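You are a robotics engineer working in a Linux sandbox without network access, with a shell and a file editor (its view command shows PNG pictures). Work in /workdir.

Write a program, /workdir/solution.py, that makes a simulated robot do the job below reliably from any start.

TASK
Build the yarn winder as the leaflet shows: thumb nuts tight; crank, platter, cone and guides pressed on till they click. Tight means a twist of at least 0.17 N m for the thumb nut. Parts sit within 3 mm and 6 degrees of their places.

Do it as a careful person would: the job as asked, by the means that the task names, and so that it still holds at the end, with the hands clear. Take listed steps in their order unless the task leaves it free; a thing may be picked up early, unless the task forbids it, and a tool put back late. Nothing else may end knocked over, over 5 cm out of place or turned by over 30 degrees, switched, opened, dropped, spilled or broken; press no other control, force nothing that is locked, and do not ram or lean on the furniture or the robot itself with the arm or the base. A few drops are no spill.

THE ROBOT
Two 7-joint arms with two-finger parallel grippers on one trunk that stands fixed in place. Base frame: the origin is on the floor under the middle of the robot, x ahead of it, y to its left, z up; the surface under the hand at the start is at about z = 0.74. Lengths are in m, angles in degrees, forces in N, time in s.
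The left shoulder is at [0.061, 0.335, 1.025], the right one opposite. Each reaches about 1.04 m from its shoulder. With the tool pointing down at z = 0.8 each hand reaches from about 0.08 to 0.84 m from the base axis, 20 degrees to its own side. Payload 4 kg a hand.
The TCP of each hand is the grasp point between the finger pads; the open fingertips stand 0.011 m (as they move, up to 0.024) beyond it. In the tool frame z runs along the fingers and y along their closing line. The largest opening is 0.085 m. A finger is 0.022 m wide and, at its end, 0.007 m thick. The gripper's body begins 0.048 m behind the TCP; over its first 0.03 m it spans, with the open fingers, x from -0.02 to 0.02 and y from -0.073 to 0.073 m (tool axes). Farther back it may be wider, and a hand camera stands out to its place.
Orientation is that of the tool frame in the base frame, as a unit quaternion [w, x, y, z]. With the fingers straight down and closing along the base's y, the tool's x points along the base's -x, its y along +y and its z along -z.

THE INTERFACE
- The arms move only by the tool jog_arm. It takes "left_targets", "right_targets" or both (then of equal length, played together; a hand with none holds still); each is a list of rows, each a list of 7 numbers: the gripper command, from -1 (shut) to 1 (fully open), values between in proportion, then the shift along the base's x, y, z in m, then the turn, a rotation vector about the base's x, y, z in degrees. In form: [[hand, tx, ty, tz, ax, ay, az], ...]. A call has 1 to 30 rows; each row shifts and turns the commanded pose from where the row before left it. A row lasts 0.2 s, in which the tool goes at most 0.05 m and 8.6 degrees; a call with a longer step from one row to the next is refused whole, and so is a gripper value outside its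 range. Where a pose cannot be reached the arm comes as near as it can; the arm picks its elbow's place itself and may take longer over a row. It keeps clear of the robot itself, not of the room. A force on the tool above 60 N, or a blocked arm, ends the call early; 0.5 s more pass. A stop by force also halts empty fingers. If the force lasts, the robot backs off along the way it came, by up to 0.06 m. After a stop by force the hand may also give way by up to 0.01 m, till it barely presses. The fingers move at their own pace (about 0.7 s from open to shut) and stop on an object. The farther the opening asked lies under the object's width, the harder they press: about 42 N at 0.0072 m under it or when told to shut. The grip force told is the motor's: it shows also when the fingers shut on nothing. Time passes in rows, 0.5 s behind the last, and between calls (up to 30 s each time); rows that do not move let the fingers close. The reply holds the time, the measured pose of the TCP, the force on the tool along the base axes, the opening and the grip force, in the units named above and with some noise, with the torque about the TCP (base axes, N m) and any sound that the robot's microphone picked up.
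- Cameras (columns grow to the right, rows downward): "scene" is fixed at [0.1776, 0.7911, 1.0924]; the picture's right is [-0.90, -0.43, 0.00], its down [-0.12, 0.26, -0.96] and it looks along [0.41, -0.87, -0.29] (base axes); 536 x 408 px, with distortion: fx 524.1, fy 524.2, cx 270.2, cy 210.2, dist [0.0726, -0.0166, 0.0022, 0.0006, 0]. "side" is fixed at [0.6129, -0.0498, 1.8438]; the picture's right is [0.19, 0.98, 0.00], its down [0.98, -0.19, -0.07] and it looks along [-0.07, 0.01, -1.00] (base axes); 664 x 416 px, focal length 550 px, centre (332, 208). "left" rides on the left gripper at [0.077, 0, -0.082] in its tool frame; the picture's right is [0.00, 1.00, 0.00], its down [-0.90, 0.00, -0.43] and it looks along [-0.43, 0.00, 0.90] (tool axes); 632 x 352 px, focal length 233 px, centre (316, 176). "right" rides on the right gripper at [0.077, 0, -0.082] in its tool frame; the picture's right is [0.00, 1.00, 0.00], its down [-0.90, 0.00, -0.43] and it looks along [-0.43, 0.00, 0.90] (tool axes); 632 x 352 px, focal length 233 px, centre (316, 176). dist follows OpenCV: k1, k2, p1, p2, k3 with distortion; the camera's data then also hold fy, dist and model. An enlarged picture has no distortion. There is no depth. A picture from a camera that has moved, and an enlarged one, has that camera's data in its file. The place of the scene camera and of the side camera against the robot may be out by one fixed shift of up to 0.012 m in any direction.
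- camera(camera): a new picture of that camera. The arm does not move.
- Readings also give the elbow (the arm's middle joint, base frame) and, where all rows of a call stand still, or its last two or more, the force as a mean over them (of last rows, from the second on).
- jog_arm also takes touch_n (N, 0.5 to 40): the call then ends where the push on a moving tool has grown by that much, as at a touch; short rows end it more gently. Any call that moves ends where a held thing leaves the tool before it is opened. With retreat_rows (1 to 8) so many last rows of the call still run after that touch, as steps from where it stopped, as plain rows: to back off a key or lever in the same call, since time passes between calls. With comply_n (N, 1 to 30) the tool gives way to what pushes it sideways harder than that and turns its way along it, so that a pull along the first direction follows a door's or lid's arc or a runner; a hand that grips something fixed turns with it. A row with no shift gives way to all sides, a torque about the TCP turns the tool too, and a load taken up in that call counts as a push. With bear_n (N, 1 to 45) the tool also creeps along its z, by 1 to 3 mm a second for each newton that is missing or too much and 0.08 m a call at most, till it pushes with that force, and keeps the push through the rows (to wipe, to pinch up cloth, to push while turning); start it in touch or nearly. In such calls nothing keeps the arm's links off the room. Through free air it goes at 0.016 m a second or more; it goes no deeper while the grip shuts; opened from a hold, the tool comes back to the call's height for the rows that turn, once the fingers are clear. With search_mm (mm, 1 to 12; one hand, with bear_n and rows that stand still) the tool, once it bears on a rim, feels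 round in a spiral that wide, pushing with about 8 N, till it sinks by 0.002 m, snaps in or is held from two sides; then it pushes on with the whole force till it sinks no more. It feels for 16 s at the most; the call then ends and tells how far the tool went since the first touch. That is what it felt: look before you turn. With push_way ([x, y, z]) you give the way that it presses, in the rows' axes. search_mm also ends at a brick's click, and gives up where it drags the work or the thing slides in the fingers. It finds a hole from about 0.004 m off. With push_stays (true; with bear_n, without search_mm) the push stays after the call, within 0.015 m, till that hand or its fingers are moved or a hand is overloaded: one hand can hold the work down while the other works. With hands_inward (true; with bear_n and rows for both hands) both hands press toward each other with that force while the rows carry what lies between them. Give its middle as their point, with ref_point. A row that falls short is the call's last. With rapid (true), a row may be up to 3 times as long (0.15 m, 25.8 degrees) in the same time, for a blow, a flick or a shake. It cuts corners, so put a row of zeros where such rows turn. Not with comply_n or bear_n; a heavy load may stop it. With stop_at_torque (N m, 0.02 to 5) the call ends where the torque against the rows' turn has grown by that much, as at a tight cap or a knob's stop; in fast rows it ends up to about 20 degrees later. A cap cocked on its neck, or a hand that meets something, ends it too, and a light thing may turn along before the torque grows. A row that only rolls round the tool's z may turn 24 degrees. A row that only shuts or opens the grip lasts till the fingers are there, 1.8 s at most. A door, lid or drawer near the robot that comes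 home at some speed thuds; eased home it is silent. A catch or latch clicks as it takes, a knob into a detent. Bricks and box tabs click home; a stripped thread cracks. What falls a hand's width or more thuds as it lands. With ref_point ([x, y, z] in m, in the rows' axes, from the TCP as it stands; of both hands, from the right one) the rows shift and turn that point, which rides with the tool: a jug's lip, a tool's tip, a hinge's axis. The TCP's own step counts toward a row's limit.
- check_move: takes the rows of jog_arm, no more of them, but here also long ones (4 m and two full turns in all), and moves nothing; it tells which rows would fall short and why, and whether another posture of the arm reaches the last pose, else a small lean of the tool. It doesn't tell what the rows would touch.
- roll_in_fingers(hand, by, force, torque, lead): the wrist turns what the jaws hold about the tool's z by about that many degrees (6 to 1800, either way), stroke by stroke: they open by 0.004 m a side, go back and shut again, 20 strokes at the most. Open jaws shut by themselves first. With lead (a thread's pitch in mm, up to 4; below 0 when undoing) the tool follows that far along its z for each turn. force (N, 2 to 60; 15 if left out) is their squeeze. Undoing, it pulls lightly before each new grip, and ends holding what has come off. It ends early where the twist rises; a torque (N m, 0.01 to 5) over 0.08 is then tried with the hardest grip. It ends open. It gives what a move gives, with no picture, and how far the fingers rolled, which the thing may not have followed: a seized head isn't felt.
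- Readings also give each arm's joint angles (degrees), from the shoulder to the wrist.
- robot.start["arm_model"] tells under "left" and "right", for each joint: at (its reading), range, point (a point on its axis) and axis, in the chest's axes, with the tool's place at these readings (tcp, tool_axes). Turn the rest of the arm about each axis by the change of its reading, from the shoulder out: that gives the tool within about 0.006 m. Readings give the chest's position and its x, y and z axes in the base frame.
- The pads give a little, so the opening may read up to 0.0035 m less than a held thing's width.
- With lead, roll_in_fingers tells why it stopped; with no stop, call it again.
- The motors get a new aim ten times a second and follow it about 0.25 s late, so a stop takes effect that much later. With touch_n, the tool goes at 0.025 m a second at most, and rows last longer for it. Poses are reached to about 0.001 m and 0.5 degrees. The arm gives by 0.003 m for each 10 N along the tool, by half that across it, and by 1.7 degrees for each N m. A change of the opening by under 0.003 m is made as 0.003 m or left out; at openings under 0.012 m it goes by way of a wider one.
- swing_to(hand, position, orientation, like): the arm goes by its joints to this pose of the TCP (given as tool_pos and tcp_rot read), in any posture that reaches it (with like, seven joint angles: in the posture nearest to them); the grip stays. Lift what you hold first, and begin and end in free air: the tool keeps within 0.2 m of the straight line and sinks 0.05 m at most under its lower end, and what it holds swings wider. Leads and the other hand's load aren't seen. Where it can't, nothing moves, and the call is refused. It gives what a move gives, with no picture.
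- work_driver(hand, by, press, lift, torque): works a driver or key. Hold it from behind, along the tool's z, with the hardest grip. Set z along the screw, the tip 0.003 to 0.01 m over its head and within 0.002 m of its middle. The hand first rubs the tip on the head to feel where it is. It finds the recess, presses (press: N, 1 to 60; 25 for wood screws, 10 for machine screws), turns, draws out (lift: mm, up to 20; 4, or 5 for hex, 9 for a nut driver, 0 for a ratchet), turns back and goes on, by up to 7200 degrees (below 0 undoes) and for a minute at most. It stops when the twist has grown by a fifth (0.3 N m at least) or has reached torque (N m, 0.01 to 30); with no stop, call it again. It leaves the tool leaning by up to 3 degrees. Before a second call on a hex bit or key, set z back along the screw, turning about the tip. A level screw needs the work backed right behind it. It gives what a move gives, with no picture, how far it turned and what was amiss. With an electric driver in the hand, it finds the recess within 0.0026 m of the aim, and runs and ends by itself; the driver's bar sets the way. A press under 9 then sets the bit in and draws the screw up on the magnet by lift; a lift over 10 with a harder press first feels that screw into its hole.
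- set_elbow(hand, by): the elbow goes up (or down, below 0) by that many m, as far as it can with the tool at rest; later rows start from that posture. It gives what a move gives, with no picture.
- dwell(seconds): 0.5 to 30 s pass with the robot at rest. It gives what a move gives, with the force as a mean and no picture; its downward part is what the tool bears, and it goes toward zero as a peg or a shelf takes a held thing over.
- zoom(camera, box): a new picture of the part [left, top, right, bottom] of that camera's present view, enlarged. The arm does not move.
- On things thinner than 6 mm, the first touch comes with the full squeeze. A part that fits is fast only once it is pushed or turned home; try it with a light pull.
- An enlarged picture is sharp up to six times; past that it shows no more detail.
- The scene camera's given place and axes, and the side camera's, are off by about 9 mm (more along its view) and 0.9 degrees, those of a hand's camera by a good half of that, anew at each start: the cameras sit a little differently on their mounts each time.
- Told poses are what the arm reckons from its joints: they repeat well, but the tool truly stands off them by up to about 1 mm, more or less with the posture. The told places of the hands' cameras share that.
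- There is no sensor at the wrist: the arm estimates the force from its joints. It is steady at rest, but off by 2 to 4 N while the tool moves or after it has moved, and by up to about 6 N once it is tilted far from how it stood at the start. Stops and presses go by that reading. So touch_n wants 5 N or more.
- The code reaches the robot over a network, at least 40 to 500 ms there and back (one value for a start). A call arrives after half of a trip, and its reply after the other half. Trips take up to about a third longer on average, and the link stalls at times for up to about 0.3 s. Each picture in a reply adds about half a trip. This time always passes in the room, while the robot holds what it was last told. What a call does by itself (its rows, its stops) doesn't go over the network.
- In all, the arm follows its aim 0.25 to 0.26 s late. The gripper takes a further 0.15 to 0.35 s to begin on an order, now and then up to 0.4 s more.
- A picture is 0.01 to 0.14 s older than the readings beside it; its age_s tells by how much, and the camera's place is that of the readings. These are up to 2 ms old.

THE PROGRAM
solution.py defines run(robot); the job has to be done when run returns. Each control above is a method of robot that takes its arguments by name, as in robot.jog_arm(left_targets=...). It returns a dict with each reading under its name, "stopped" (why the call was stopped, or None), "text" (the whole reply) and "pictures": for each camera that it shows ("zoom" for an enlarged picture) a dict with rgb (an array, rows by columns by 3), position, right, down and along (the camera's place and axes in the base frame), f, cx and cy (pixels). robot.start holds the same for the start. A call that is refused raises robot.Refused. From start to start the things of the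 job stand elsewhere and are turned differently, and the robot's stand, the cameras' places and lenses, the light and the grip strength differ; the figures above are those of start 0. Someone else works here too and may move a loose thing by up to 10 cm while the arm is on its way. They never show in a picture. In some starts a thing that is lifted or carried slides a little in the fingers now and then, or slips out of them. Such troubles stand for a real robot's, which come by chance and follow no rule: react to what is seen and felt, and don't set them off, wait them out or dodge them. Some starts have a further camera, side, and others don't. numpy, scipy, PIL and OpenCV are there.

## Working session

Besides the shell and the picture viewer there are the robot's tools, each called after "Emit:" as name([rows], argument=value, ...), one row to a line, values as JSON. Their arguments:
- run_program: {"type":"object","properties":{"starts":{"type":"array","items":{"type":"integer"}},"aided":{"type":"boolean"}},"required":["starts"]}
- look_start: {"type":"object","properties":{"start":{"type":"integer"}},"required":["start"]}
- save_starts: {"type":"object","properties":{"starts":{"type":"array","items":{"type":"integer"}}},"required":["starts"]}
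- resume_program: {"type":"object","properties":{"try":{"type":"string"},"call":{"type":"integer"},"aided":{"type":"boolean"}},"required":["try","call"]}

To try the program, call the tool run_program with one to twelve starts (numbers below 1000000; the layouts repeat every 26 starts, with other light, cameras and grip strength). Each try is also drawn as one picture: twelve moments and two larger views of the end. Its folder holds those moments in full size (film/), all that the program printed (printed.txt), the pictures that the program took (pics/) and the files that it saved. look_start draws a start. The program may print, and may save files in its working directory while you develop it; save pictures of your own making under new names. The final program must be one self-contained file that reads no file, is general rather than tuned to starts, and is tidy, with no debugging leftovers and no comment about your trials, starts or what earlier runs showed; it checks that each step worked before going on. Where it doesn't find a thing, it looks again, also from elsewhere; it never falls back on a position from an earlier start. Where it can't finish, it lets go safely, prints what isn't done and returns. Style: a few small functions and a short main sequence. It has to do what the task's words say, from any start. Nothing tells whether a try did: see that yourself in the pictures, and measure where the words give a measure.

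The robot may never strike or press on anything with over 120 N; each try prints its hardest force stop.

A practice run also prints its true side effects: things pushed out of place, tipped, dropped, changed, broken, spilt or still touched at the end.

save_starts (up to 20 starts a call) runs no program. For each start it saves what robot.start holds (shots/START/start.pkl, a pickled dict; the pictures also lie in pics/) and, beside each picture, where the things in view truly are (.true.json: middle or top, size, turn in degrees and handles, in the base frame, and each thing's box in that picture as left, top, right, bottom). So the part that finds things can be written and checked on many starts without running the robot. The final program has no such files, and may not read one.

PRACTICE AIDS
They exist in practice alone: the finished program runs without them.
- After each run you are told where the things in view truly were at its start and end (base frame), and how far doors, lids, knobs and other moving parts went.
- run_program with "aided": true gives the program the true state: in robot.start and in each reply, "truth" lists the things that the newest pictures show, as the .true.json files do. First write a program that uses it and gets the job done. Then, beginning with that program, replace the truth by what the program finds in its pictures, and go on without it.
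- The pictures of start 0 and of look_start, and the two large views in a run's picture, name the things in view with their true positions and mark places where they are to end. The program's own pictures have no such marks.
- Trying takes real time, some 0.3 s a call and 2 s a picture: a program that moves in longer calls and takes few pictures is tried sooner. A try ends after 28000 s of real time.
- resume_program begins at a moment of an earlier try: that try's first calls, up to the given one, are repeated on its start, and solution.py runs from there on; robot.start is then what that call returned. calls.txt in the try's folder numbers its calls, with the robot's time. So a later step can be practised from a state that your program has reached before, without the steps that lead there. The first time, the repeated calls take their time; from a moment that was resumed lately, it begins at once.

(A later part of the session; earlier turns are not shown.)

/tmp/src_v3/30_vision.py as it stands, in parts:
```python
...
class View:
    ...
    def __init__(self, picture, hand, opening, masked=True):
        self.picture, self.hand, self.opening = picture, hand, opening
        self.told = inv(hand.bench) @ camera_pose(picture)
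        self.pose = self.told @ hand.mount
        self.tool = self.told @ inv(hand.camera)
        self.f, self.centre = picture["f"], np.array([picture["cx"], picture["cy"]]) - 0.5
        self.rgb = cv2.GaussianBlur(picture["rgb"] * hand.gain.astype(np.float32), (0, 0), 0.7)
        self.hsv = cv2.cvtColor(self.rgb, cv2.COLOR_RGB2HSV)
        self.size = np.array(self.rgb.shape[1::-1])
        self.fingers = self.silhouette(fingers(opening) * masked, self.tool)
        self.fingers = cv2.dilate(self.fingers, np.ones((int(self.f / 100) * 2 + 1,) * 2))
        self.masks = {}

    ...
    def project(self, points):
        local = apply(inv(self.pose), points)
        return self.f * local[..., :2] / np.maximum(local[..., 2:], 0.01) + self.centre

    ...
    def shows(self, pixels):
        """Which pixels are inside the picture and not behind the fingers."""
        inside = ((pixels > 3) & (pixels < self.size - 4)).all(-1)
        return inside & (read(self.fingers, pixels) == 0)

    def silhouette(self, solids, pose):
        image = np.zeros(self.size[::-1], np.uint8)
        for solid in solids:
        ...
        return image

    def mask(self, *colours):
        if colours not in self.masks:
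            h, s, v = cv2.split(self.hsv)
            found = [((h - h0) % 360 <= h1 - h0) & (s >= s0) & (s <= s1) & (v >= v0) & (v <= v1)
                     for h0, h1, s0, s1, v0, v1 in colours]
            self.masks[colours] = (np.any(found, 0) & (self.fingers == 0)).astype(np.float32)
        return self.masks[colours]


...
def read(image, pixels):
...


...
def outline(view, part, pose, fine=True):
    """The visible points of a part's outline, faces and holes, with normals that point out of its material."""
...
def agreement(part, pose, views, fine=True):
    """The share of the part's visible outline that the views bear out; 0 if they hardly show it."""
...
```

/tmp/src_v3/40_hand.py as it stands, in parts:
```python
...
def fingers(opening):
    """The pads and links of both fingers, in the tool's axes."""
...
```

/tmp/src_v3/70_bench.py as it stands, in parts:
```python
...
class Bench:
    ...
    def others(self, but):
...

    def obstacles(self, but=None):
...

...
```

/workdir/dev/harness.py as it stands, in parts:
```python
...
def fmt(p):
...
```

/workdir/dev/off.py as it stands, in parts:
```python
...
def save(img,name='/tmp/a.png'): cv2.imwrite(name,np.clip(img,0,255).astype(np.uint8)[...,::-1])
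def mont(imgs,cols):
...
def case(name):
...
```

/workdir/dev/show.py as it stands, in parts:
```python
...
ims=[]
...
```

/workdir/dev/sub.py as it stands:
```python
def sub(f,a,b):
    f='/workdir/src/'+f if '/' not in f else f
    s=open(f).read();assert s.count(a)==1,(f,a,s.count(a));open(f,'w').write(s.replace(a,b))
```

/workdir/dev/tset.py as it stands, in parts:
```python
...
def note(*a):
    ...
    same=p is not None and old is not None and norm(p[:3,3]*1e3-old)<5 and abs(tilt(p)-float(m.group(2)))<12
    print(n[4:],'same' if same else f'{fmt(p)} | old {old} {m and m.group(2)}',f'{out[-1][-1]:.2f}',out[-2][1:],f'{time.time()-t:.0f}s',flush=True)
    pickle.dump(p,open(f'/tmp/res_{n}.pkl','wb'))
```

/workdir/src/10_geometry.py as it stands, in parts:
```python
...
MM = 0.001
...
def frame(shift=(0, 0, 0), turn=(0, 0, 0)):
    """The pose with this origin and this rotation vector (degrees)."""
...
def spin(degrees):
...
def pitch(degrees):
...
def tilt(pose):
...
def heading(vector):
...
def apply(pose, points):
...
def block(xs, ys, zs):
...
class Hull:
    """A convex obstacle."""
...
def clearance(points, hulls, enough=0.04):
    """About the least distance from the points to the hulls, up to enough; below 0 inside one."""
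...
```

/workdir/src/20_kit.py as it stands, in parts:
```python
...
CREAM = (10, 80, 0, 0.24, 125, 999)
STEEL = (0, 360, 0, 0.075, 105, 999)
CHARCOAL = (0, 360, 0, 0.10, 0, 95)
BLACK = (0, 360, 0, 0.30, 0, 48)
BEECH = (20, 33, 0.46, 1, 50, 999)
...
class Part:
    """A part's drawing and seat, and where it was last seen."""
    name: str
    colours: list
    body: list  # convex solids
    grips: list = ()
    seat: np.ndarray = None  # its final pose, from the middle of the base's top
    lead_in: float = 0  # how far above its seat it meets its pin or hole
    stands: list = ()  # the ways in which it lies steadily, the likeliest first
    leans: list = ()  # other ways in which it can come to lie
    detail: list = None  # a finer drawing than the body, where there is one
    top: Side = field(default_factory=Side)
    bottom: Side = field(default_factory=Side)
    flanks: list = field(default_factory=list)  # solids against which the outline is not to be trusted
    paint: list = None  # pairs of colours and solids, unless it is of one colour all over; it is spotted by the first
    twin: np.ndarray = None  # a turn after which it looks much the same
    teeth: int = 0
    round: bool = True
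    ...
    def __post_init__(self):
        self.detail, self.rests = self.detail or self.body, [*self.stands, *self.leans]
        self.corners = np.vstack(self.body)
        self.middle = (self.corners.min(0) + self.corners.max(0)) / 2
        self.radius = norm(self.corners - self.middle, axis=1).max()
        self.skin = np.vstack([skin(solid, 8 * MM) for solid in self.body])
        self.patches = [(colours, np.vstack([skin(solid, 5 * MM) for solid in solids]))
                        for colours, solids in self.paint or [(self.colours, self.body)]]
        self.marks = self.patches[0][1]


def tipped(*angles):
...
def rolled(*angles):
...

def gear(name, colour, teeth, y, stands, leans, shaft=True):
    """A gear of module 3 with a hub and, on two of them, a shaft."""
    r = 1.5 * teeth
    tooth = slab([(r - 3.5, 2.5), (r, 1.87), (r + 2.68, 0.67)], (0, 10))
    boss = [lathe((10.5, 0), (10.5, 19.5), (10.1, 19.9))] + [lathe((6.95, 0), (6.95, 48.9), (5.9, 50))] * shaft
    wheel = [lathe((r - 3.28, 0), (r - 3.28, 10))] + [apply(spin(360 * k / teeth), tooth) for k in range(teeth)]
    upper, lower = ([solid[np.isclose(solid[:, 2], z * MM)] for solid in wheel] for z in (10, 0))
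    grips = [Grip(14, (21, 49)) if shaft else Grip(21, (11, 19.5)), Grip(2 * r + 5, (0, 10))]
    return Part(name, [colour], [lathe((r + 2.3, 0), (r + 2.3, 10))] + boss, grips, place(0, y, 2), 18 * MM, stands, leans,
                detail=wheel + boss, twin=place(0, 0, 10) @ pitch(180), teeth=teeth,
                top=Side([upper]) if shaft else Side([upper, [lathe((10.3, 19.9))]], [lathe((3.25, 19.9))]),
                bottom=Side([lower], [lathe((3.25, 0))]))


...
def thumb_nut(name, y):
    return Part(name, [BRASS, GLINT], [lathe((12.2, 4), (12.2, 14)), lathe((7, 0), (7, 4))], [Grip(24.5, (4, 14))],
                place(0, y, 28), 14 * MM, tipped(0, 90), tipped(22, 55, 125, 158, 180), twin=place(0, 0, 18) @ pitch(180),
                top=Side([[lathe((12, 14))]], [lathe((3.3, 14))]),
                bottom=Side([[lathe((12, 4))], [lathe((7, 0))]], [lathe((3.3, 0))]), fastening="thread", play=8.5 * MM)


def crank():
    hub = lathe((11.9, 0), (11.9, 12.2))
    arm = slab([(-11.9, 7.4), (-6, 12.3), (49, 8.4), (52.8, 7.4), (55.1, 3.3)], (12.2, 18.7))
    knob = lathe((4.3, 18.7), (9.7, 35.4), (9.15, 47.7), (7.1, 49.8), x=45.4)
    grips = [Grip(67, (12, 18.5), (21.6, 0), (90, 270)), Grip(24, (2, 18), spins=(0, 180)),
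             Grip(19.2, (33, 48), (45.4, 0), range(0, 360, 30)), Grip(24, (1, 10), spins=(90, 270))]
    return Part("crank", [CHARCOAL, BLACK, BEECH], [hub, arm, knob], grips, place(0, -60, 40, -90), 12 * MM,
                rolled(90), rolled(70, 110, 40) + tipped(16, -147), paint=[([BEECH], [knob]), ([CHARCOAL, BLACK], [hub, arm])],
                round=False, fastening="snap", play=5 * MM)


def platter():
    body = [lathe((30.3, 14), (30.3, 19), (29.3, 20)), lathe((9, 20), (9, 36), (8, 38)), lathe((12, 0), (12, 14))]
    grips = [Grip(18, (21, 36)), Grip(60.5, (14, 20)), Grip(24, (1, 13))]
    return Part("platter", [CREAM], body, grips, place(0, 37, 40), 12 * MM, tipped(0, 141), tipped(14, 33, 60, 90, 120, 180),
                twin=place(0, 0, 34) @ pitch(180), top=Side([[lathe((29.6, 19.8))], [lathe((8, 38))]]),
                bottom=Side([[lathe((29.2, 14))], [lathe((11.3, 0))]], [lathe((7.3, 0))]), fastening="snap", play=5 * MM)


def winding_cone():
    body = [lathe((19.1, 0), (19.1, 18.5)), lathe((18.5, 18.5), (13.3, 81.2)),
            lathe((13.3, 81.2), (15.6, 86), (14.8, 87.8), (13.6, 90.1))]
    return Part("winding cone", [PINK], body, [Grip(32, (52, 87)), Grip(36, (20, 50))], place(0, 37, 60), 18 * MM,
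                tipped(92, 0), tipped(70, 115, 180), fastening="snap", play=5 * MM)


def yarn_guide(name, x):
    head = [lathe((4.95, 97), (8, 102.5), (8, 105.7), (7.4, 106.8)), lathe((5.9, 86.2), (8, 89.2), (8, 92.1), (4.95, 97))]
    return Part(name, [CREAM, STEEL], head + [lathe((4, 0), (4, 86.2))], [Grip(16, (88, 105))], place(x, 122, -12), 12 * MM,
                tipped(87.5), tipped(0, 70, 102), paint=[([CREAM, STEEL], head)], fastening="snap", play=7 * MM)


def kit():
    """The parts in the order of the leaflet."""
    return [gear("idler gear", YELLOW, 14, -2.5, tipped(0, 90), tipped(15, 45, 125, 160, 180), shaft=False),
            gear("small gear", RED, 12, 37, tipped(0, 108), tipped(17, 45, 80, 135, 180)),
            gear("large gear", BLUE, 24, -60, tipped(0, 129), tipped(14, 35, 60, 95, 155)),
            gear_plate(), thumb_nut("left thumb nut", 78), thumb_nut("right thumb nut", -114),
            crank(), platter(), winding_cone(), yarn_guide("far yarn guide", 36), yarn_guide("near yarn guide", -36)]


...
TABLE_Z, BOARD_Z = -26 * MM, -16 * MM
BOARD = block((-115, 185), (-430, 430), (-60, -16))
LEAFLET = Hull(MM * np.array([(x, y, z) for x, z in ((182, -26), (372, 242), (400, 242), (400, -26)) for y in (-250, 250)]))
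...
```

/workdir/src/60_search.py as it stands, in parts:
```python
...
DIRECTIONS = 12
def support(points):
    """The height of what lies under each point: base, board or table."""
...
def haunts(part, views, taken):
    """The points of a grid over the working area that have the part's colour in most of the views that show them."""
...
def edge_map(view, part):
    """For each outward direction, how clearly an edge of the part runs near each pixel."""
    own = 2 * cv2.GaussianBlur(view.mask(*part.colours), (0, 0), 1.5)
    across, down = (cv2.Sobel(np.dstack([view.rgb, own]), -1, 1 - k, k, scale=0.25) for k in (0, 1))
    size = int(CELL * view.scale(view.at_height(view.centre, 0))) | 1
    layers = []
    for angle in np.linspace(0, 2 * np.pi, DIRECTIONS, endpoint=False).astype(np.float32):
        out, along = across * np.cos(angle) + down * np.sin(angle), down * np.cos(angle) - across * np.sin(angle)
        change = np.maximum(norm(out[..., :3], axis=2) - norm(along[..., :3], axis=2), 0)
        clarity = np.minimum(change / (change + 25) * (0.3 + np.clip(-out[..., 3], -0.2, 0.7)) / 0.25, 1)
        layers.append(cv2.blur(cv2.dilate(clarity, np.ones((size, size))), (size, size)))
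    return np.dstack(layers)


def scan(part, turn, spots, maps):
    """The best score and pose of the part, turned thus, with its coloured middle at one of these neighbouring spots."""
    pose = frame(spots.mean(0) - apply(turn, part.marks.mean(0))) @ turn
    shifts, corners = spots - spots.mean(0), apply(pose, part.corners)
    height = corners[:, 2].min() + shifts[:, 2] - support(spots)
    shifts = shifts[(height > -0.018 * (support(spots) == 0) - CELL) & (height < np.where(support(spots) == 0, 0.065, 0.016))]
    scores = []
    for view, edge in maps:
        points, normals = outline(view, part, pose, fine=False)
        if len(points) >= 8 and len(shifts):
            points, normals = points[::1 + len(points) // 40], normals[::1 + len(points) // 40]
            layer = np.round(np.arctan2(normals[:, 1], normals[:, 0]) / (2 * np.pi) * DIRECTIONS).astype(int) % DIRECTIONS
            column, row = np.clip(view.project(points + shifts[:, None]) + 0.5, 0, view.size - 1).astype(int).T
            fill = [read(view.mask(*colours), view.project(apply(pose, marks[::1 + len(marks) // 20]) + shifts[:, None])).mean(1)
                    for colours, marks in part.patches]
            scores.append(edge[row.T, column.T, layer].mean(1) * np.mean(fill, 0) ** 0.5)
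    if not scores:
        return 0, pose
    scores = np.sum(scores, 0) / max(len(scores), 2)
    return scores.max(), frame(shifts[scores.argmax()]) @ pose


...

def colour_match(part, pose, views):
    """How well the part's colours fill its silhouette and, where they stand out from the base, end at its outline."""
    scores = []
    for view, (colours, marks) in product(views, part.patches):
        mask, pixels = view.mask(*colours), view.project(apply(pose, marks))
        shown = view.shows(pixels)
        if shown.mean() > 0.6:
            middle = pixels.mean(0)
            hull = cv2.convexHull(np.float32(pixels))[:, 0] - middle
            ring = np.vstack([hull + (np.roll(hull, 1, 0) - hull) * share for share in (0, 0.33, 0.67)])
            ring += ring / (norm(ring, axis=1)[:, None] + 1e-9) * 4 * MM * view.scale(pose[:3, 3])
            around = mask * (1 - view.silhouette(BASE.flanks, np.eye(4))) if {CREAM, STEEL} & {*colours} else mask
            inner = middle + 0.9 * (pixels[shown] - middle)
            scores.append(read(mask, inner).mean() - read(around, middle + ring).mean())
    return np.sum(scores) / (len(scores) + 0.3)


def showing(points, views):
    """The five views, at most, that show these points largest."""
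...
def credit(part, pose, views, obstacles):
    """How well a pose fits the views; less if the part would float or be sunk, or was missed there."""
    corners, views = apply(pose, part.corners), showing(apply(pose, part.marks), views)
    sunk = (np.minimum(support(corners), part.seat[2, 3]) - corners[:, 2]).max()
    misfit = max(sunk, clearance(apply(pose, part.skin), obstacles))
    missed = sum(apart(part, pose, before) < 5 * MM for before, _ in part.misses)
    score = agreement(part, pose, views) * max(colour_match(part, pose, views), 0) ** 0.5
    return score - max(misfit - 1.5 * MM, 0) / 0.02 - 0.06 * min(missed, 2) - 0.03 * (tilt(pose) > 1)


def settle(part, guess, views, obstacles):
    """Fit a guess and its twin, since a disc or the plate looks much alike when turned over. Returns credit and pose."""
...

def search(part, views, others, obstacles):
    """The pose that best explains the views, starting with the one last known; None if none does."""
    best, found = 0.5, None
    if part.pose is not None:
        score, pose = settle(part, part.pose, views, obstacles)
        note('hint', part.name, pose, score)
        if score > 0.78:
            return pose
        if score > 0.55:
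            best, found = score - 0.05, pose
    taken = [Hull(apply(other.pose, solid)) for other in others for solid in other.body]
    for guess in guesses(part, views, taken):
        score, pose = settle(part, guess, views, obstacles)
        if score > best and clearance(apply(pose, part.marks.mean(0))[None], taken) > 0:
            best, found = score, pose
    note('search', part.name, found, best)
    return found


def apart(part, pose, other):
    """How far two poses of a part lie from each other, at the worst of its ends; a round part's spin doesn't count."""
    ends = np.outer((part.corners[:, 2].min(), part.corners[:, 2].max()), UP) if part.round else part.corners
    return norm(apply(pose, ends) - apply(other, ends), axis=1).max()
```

View /tmp/a.png

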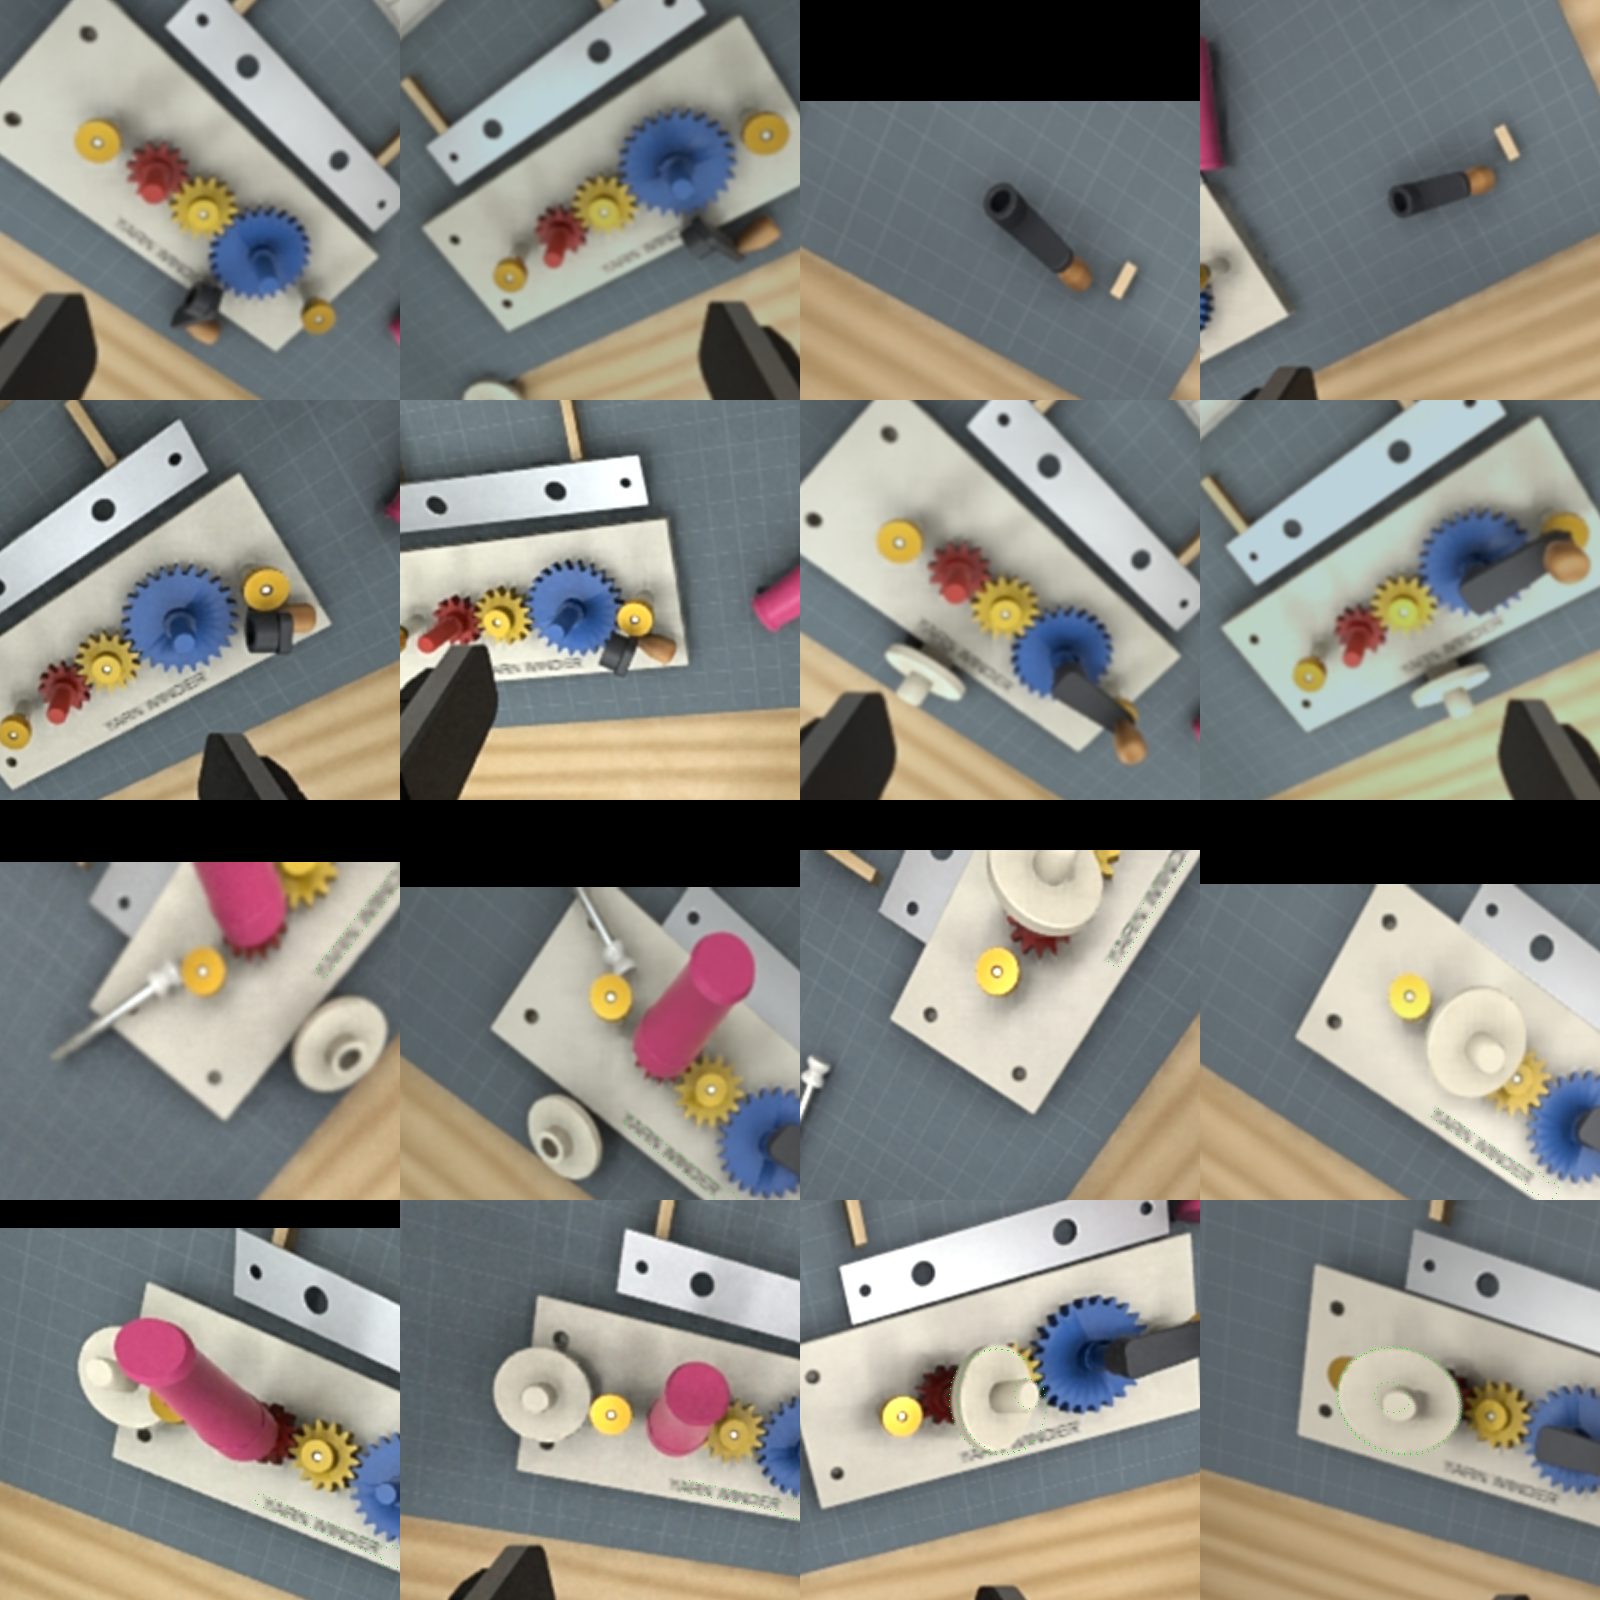

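```bash
cd /workdir; python3 - <<'EOF'
exec(open('/workdir/dev/sub.py').read())
s=open('/workdir/src/60_search.py').read()
a=s.index('def scan(');b=s.index('def colour_match')
s=s[:a]+'''def thinned(points, count):
    return points[::1 + len(points) // count]


def scan(part, turn, spots, maps):
    """The best score and pose of the part, turned thus, with its coloured middle at one of these neighbouring spots."""
    pose = frame(spots.mean(0) - apply(turn, part.marks.mean(0))) @ turn
    shifts, floors = spots - spots.mean(0), support(spots)
    height = apply(pose, part.corners)[:, 2].min() + shifts[:, 2] - floors
    shifts = shifts[np.where(floors == 0, np.abs(height - 0.022) < 0.044, np.abs(height - 0.002) < 0.016)]
    scores = np.zeros(len(shifts))
    for view, edge in maps:
        fill = np.mean([read(view.mask(*colours), view.project(apply(pose, thinned(marks, 12)) + shifts[:, None])).mean(1)
                        for colours, marks in part.patches], 0)
        shifts, scores, fill = (values[fill > 0.3] for values in (shifts, scores, fill))
        points, normals = (thinned(values, 36) for values in outline(view, part, pose, False)) if len(shifts) else ((), ())
        if len(points) < 8:
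            return 0, pose
        layers = np.round(np.arctan2(normals[:, 1], normals[:, 0]) / (2 * np.pi) * DIRECTIONS).astype(int) % DIRECTIONS
        columns, rows = np.clip(view.project(points + shifts[:, None]) + 0.5, 0, view.size - 1).astype(int).T
        scores += edge[rows.T, columns.T, layers].mean(1) * fill ** 0.5 / len(maps)
        shifts, scores = (values[np.argsort(-scores)[:100]] for values in (shifts, scores))
    return scores[0], frame(shifts[0]) @ pose


def circle(radius, step=9 * MM):
    """Angles all round, so that points at this radius lie about a step apart."""
    return np.linspace(0, 360, int(2 * np.pi * radius / step) + 1, endpoint=False)


def tumbles(part):
    """Turns that bring each side of a part to the top."""
    return [pitch(slope) @ spin(angle) for slope in np.linspace(0, 180, int(np.pi * part.radius / 0.009) + 4)
            for angle in circle(0 if part.round else part.radius * np.sin(np.radians(slope)), 14 * MM)]


def guesses(part, rests, views, taken):
    """The likeliest few rough poses: the part is tried in these ways, turned all round, wherever its colour shows."""
    spots, found, best = haunts(part, views, taken), [], []
    maps = {view: edge_map(view, part) for view in views}
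    tiles = np.unique(np.round(spots[:, :2] / 0.14), axis=0, return_inverse=True)[1].ravel()
    for here in (spots[tiles == tile] for tile in np.unique(tiles)):
        near = [(view, maps[view]) for view in showing(here, views)[:3]]
        for rest in rests if len(near) > 1 else ():
            reach = part.radius * np.sin(np.radians(tilt(rest))) if part.round else part.radius
            found += [scan(part, spin(angle) @ rest, here, near) for angle in circle(reach, 8 * MM)]
    for score, pose in sorted(found, key=lambda guess: -guess[0]):
        if score > 0.15 and len(best) < 10 and all(apart(part, pose, other) > part.radius / 3 for other in best):
            best.append(pose)
    note('scan', len(spots), len(np.unique(tiles)))
    return best


'''+s[b:]
a=s.index('def search(');b=s.index('def apart')
s=s[:a]+'''def search(part, views, others, obstacles):
    """The pose that best explains the views, or None: as last known, else as the part stands steadily, else any."""
    taken = [Hull(apply(other.pose, solid)) for other in others for solid in other.body]
    best, found = 0.5, None
    for rests in (None, part.stands, part.leans or tumbles(part)):
        for guess in guesses(part, rests, views, taken) if rests else [part.pose] * (part.pose is not None):
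            score, pose = settle(part, guess, views, obstacles)
            if score > best and clearance(apply(pose, part.marks.mean(0))[None], taken) > 0:
                best, found = score, pose
        if best > 0.72:
            break
    note('search', part.name, found, 'hint' if rests is None else 'stands' if rests is part.stands else 'any', best)
    return found


'''+s[b:]
open('/workdir/src/60_search.py','w').write(s)
sub('20_kit.py',"leans: list = ()  # other ways in which it can come to lie","leans: list = ()  # the other ways in which it can come to lie, unless any will do")
sub('20_kit.py',"        self.detail, self.rests = self.detail or self.body, [*self.stands, *self.leans]\n","        self.detail = self.detail or self.body\n")
sub('20_kit.py',"y, stands, leans, shaft=True","y, stands, shaft=True")
sub('20_kit.py',"18 * MM, stands, leans,","18 * MM, stands,")
sub('20_kit.py',"tipped(0, 90), tipped(22, 55, 125, 158, 180),","tipped(0, 90),")
sub('20_kit.py',"rolled(90), rolled(70, 110, 40) + tipped(16, -147), paint=[([BEECH], [knob]), ([CHARCOAL, BLACK], [hub, arm])],","rolled(90), paint=[([CHARCOAL, BLACK], [hub, arm]), ([BEECH], [knob])],")
sub('20_kit.py',"tipped(0, 141), tipped(14, 33, 60, 90, 120, 180),","tipped(0, 141),")
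sub('20_kit.py',"tipped(92, 0), tipped(70, 115, 180),","tipped(92, 0),")
sub('20_kit.py',"tipped(87.5), tipped(0, 70, 102),","tipped(87.5, 0),")
sub('20_kit.py',"tipped(0, 90), tipped(15, 45, 125, 160, 180), shaft","tipped(0, 90), shaft")
sub('20_kit.py',"tipped(0, 108), tipped(17, 45, 80, 135, 180))","tipped(0, 108))")
sub('20_kit.py',"tipped(0, 129), tipped(14, 35, 60, 95, 155))","tipped(0, 129))")
sub('20_kit.py',"BOARD = block","LETTERING = block((-54, -41), (-46, 46), (0,))\nBOARD = block")
sub('30_vision.py','''        self.fingers = self.silhouette(fingers(opening) * masked, self.tool)
        self.fingers = cv2.dilate(self.fingers, np.ones((int(self.f / 100) * 2 + 1,) * 2))
''','''        self.blind = self.silhouette(fingers(opening) * masked, self.tool)
        self.blind = cv2.dilate(self.blind, np.ones((int(self.f / 100) * 2 + 1,) * 2))
        self.blind |= self.silhouette([LETTERING], np.eye(4)) & (self.hsv[..., 1] < 0.3)
''')
sub('30_vision.py','''"""Which pixels are inside the picture and not behind the fingers."""''','''"""Which pixels are inside the picture, and neither behind the fingers nor on the base's lettering."""''')
sub('30_vision.py',"read(self.fingers, pixels)","read(self.blind, pixels)")
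sub('30_vision.py',"(self.fingers == 0)","(self.blind == 0)")
sub('dev/tset.py',"f'{out[-1][-1]:.2f}',out[-2][1:]","out[-1][-2],f'{out[-1][-1]:.2f}',out[-2][1:]")
EOF
cat > /tmp/v.py <<'EOF'
exec(open('/workdir/dev/off.py').read())
ims=[]
for n in ('019_start16_first','018_start0_first','015_start5_first'):
    d,b,V,Z=case(n);v=V[1]
    X,Y=np.meshgrid(np.arange(-70,70,.25),np.arange(-62,-30,.25))
    px=v.project(np.dstack([Y,X,0*X])*MM).astype(np.float32);im=cv2.remap(v.rgb,px[...,0],px[...,1],cv2.INTER_LINEAR)
    im[cv2.remap(v.blind,px[...,0],px[...,1],0)>0]*=(1,.8,.8);ims.append(im)
save(mont(ims,1))
EOF
export OMP_NUM_THREADS=1; python3 /tmp/v.py; (timeout 570 python3 dev/tset.py 'platter|crank' > /tmp/o1 2>&1 &  timeout 570 python3 dev/tset.py 'guide' > /tmp/o2 2>&1; wait); cat /tmp/o1 /tmp/o2
```

```text
start16_crank1 same any 0.63 (397, 12) 57s
start16_platter1 None | old None None any 0.50 (24400, 24) 30s
start17_crank1 [-53.1, -38.7, 20.1] z[6.0, -83.9] t91.1 h-174.8 | old None None any 0.52 (829, 11) 63s
start17_platter1 None | old None None any 0.50 (14645, 33) 25s
start18_crank1 same any 0.64 (927, 9) 45s
start18_crank2 [-25.4, -271.9, 12.0] z[-6.0, -24.1] t155.0 h-101.9 | old [ -24.8 -270.     4.9] 148.8 any 0.52 (2200, 13) 46s
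start18_platter1 [-0.6, 37.4, 47.0] z[1.1, -25.4] t25.4 h66.1 | old None None any 0.71 (13949, 14) 24s
start19_crank1 [-14.2, -94.3, 54.8] z[-29.5, -60.4] t93.0 h134.7 | old None None any 0.61 (177, 5) 27s
start19_platter1 [-0.7, 125.4, -0.6] z[-0.0, 0.0] t0.0 h21.1 | old None None stands 0.90 (23081, 21) 7s
start20_crank1 same any 0.67 (2939, 13) 58s
start20_platter1 [-17.9, -282.8, 18.8] z[-38.8, -6.7] t140.5 h50.4 | old [ -39.  -285.4   -7.6] 41.6 stands 0.75 (16783, 17) 7s
start21_crank1 same any 0.72 (1047, 8) 56s
start21_platter1 [17.5, 153.5, 22.5] z[0.7, 1.4] t178.5 h-171.9 | old None None stands 0.76 (24512, 24) 7s
start16_far-yarn-guide1 [-58.0, 33.7, -6.8] z[1.1, -82.2] t82.3 h-104.5 | old [ 101.9 -374.5  -17.9] 0.0 any 0.63 (30187, 23) 71s
start17_far-yarn-guide1 [72.0, 206.9, -12.9] z[-16.9, -69.4] t78.4 h-139.5 | old None None stands 0.73 (28373, 33) 9s
start18_far-yarn-guide1 [-56.5, 38.8, -7.2] z[1.6, -85.0] t85.2 h-70.0 | old [  93.1 -375.9  -18. ] 0.0 any 0.56 (26781, 21) 63s
start19_far-yarn-guide1 [-58.8, 16.9, -7.0] z[10.3, -60.3] t62.5 h-70.5 | old [  93.5 -375.9  -18. ] 0.0 any 0.66 (18321, 19) 49s
start20_far-yarn-guide1 same stands 0.77 (27252, 24) 8s
start21_far-yarn-guide1 [125.4, 167.1, -10.0] z[-33.3, -56.6] t88.0 h-80.0 | old [  95.  -375.8  -17.3] 0.0 any 0.72 (28059, 25) 61s
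```

View /tmp/a.png

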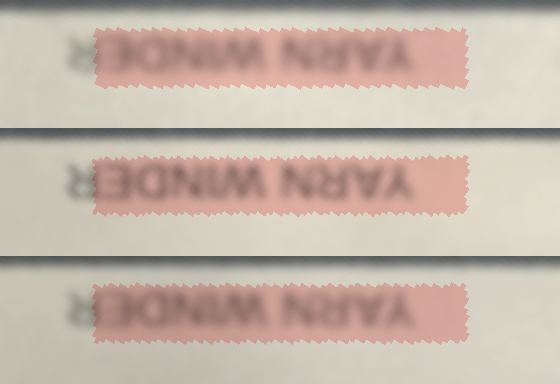

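```bash
cd /workdir; python3 - <<'EOF'
exec(open('/workdir/dev/sub.py').read())
sub('20_kit.py',"block((-54, -41), (-46, 46), (0,))","block((-54, -41), (-55, 35), (0,))")
sub('60_search.py',"    sunk = (np.minimum(support(corners), part.seat[2, 3]) - corners[:, 2]).max()\n","    sunk = (np.minimum(support(corners), part.seat[2, 3] if tilt(pose) < 15 else 0) - corners[:, 2]).max()\n")
EOF
cat >> dev/off.py <<'EOF'
def PZ(xyz,zx,zy,t):
    z=np.array([np.sin(np.radians(zx)),np.sin(np.radians(zy)),np.cos(np.radians(t))]);return frame(MM*np.array(xyz))@spin(heading(z))@pitch(t)
EOF
cat > /tmp/v.py <<'EOF'
exec(open('/workdir/dev/off.py').read())
for n,p in [('019_start16_platter1',PZ([-1.5,44,48.6],-10.9,30.8,33.1)),('019_start17_platter1',PZ([-58,17,3],-70,10,72))]:
    d,b,V,Z=case(n);part=b.parts[d['part']];obs=b.obstacles(part)
    taken=[Hull(apply(o.pose,s)) for o in b.others(part) for s in o.body]
    s,q=settle(part,p,V,obs);W=showing(apply(q,part.marks),V);print(n,fmt(q),s,agreement(part,q,W),colour_match(part,q,W),[round(float(agreement(part,q,[v])),2) for v in W])
    spots=haunts(part,V,taken);c=apply(q,part.marks.mean(0));here=spots[norm(spots-c,axis=1)<0.012];print(len(here),clearance(c[None],taken))
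    if len(here):
        maps=[(v,edge_map(v,part)) for v in W[:3]]
        print('true',scan(part,frame(-q[:3,3])@q,here,maps)[0],[scan(part,frame(-q[:3,3])@q,here,[m])[0] for m in maps])
    for g in guesses(part,tumbles(part),V,taken):
        c=apply(g,part.marks.mean(0))[None];W=showing(c,V)[:3];print('  ',fmt(g),round(scan(part,frame(-g[:3,3])@g,c,[(v,edge_map(v,part)) for v in W])[0],2))
for n in ('019_start16_first','019_start17_first','018_start1_first','015_start5_first'):
    d,b,V,Z=case(n)
    print([(p.name[:9],round(float(agreement(p,p.pose,showing(apply(p.pose,p.marks),V))),2),round(float(colour_match(p,p.pose,showing(apply(p.pose,p.marks),V))),2)) for p in b.parts if p.pose is not None])
EOF
OMP_NUM_THREADS=1 python3 /tmp/v.py
```

```text
019_start16_platter1 [-1.4, 44.0, 48.6] z[-11.0, 30.7] t33.0 h123.9 0.7585750532150268 0.82639426 0.91056603 [0.89, 0.81, 0.71, 0.91, 0.82]
35 0.0163293363671084
true 0.6966520845890045 [np.float64(0.7953476309776306), np.float64(0.6919301748275757), np.float64(0.6986817717552185)]
   [-43.2, -115.9, -14.7] z[23.7, 13.4] t27.7 h30.0 0.75
   [-43.3, -115.9, 16.6] z[23.7, 13.4] t152.3 h-150.0 0.77
   [-27.9, -112.2, -14.7] z[-27.7, 0.0] t27.7 h180.0 0.75
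   [-33.7, -108.5, -10.2] z[-6.9, -12.0] t13.8 h-120.0 0.74
   [-34.1, -115.9, 18.1] z[-6.9, 12.0] t166.2 h-60.0 0.72
   [-31.3, -101.2, 14.2] z[-14.7, -37.8] t138.5 h67.5 0.75
   [-31.7, -111.1, -14.7] z[-13.4, -23.7] t27.7 h-120.0 0.75
   [-32.1, -119.3, 28.6] z[-13.4, 23.7] t152.3 h-60.0 0.75
   [-31.8, -122.9, -12.3] z[-14.7, 37.8] t41.5 h112.5 0.74
   [-33.9, -110.8, -14.7] z[13.4, -23.7] t27.7 h-60.0 0.72
019_start17_platter1 [-86.1, 29.7, 17.6] z[63.2, -19.2] t107.9 h-23.4 0.20851183310264695 0.49603546 0.2808017 [0.42, 0.55, 0.57, 0.39, 0.55]
8 0.04
true 0 [np.float64(0.4674195647239685), 0, np.float64(0.49210673570632935)]
   [-267.7, 583.8, -1.4] z[-27.7, 0.0] t152.3 h-0.0 0.7
   [27.9, -109.6, -12.3] z[28.0, -28.0] t41.5 h-45.0 0.66
   [-256.1, 588.3, -1.0] z[-51.5, -14.7] t124.6 h18.0 0.65
   [-278.1, 576.7, -1.4] z[-13.4, 23.7] t152.3 h-60.0 0.55
   [38.3, -114.5, -10.2] z[-6.9, -12.0] t13.8 h-120.0 0.64
   [-257.8, 571.4, -3.0] z[-44.6, 44.6] t96.9 h-45.0 0.61
   [-283.9, 579.8, -21.1] z[51.5, 14.7] t55.4 h18.0 0.65
   [187.1, 126.8, 4.8] z[73.5, -14.9] t83.1 h-15.0 0.58
   [-258.1, 578.2, 24.7] z[0.0, 0.0] t180.0 h180.0 0.71
   [-66.3, 1.8, -6.3] z[-41.5, 0.0] t41.5 h180.0 0.64
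[('idler gea', 0.95, 0.79), ('small gea', 0.91, 0.81), ('large gea', 0.93, 0.9), ('gear plat', 1.0, 0.82), ('left thum', 0.99, 0.81), ('right thu', 0.96, 0.79), ('crank', 0.96, 0.71), ('platter', 0.89, 0.89), ('winding c', 0.99, 0.94), ('far yarn ', 0.83, 0.75), ('near yarn', 0.88, 0.89)]
[('idler gea', 0.88, 0.91), ('small gea', 0.85, 0.82), ('large gea', 0.95, 0.92), ('gear plat', 1.0, 0.8), ('left thum', 0.99, 0.88), ('right thu', 0.94, 0.78), ('crank', 0.94, 0.53), ('platter', 0.92, 0.75), ('winding c', 1.0, 0.9), ('far yarn ', 0.82, 0.66)]
[('idler gea', 0.96, 0.82), ('small gea', 0.97, 0.89), ('large gea', 0.95, 0.91), ('gear plat', 1.0, 0.8), ('left thum', 0.97, 0.9), ('right thu', 0.97, 0.84), ('crank', 0.93, 0.77), ('platter', 0.91, 0.91), ('winding c', 1.0, 0.94), ('far yarn ', 0.86, 0.86), ('near yarn', 0.85, 0.88)]
[('idler gea', 0.88, 0.9), ('small gea', 0.84, 0.84), ('large gea', 0.95, 0.92), ('gear plat', 0.75, 0.85), ('left thum', 0.96, 0.81), ('right thu', 0.96, 0.77), ('crank', 0.91, 0.65), ('platter', 0.69, 0.91), ('winding c', 0.99, 0.94), ('far yarn ', 0.82, 0.69), ('near yarn', 0.87, 0.86)]
```

```bash
cd /workdir; python3 - <<'EOF'
exec(open('/workdir/dev/sub.py').read())
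sub('60_search.py','''        change = np.maximum(norm(out[..., :3], axis=2) - norm(along[..., :3], axis=2), 0)
        clarity = np.minimum(change / (change + 25) * (0.3 + np.clip(-out[..., 3], -0.2, 0.7)) / 0.25, 1)
''','''        change = norm(out[..., :3], axis=2) - 1.5 * norm(along[..., :3], axis=2)
        clarity = np.clip((change - 6) / 20, 0, 1) * np.clip(0.7 - out[..., 3], 0.2, 1)
''')
EOF
export OMP_NUM_THREADS=1; (timeout 570 python3 dev/tset.py 'platter' > /tmp/o1 2>&1 &  timeout 570 python3 dev/tset.py 'guide' > /tmp/o2 2>&1; wait); cat /tmp/o1 /tmp/o2
```

```text
start16_platter1 [-1.4, 44.0, 48.7] z[-11.2, 30.7] t33.1 h115.4 | old None None any 0.76 (24408, 24) 31s
start17_platter1 [-61.2, 5.0, -2.1] z[-48.5, 0.4] t48.5 h9.5 | old None None any 0.52 (14659, 33) 27s
start18_platter1 [-0.4, 37.5, 46.8] z[0.4, -25.6] t25.6 h59.3 | old None None any 0.70 (13872, 14) 29s
start19_platter1 [-0.7, 125.4, -0.6] z[-0.0, 0.0] t0.0 h21.1 | old None None stands 0.90 (23045, 21) 8s
start20_platter1 [-17.9, -282.8, 18.8] z[-38.8, -6.7] t140.5 h50.4 | old [ -39.  -285.4   -7.6] 41.6 stands 0.75 (16803, 17) 7s
start21_platter1 [17.5, 153.5, 22.5] z[0.7, 1.4] t178.5 h-171.9 | old None None stands 0.76 (24527, 24) 8s
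start16_far-yarn-guide1 [-58.0, 26.8, 3.1] z[1.3, -82.8] t82.9 h-49.4 | old [ 101.9 -374.5  -17.9] 0.0 any 0.54 (30207, 23) 76s
start17_far-yarn-guide1 [71.0, 206.0, -14.0] z[-15.5, -68.4] t75.3 h-102.3 | old None None any 0.73 (28290, 33) 71s
start18_far-yarn-guide1 [86.6, 301.4, -5.3] z[4.6, -85.4] t90.4 h178.9 | old [  93.1 -375.9  -18. ] 0.0 any 0.52 (26797, 21) 64s
start19_far-yarn-guide1 None | old [  93.5 -375.9  -18. ] 0.0 any 0.50 (18318, 19) 52s
start20_far-yarn-guide1 same stands 0.77 (27269, 24) 8s
start21_far-yarn-guide1 [125.4, 167.1, -10.0] z[-33.3, -56.6] t88.0 h-80.0 | old [  95.  -375.8  -17.3] 0.0 any 0.72 (28063, 25) 66s
```

```bash
cd /workdir; OMP_NUM_THREADS=1 python3 dev/show.py 17_platter1 16_far-yarn-guide1:40,140 18_far-yarn-guide1 19_far-yarn-guide1:130,180; cat > /tmp/v.py <<'EOF'
exec(open('/workdir/dev/off.py').read())
ims=[]
for n,c in (('019_start16_far-yarn-guide1',(40,140,0)),('019_start18_far-yarn-guide1',(86,250,-10)),('019_start19_far-yarn-guide1',(150,180,-10)),('019_start17_platter1',(-60,5,0))):
    d,b,V,Z=case(n);part=b.parts[d['part']];c=np.array(c)*MM
    for v in showing(c[None]+np.zeros((2,3)),V)[:2]:
        img=cv2.resize(np.dstack([v.mask(CREAM)*255,v.mask(CREAM)*255,v.mask(STEEL)*255]),None,fx=2,fy=2);u=(v.project(c)*2).astype(int)
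        img=np.pad(img,((200,200),(200,200),(0,0)));ims.append(img[u[1]:u[1]+400,u[0]:u[0]+400])
ims=ims[6:]+ims[:6]
a=cv2.imread('/tmp/a.png')[...,::-1];save(np.vstack([a,mont(ims,4)]))
EOF
OMP_NUM_THREADS=1 python3 /tmp/v.py
```

```text
(no output)
```

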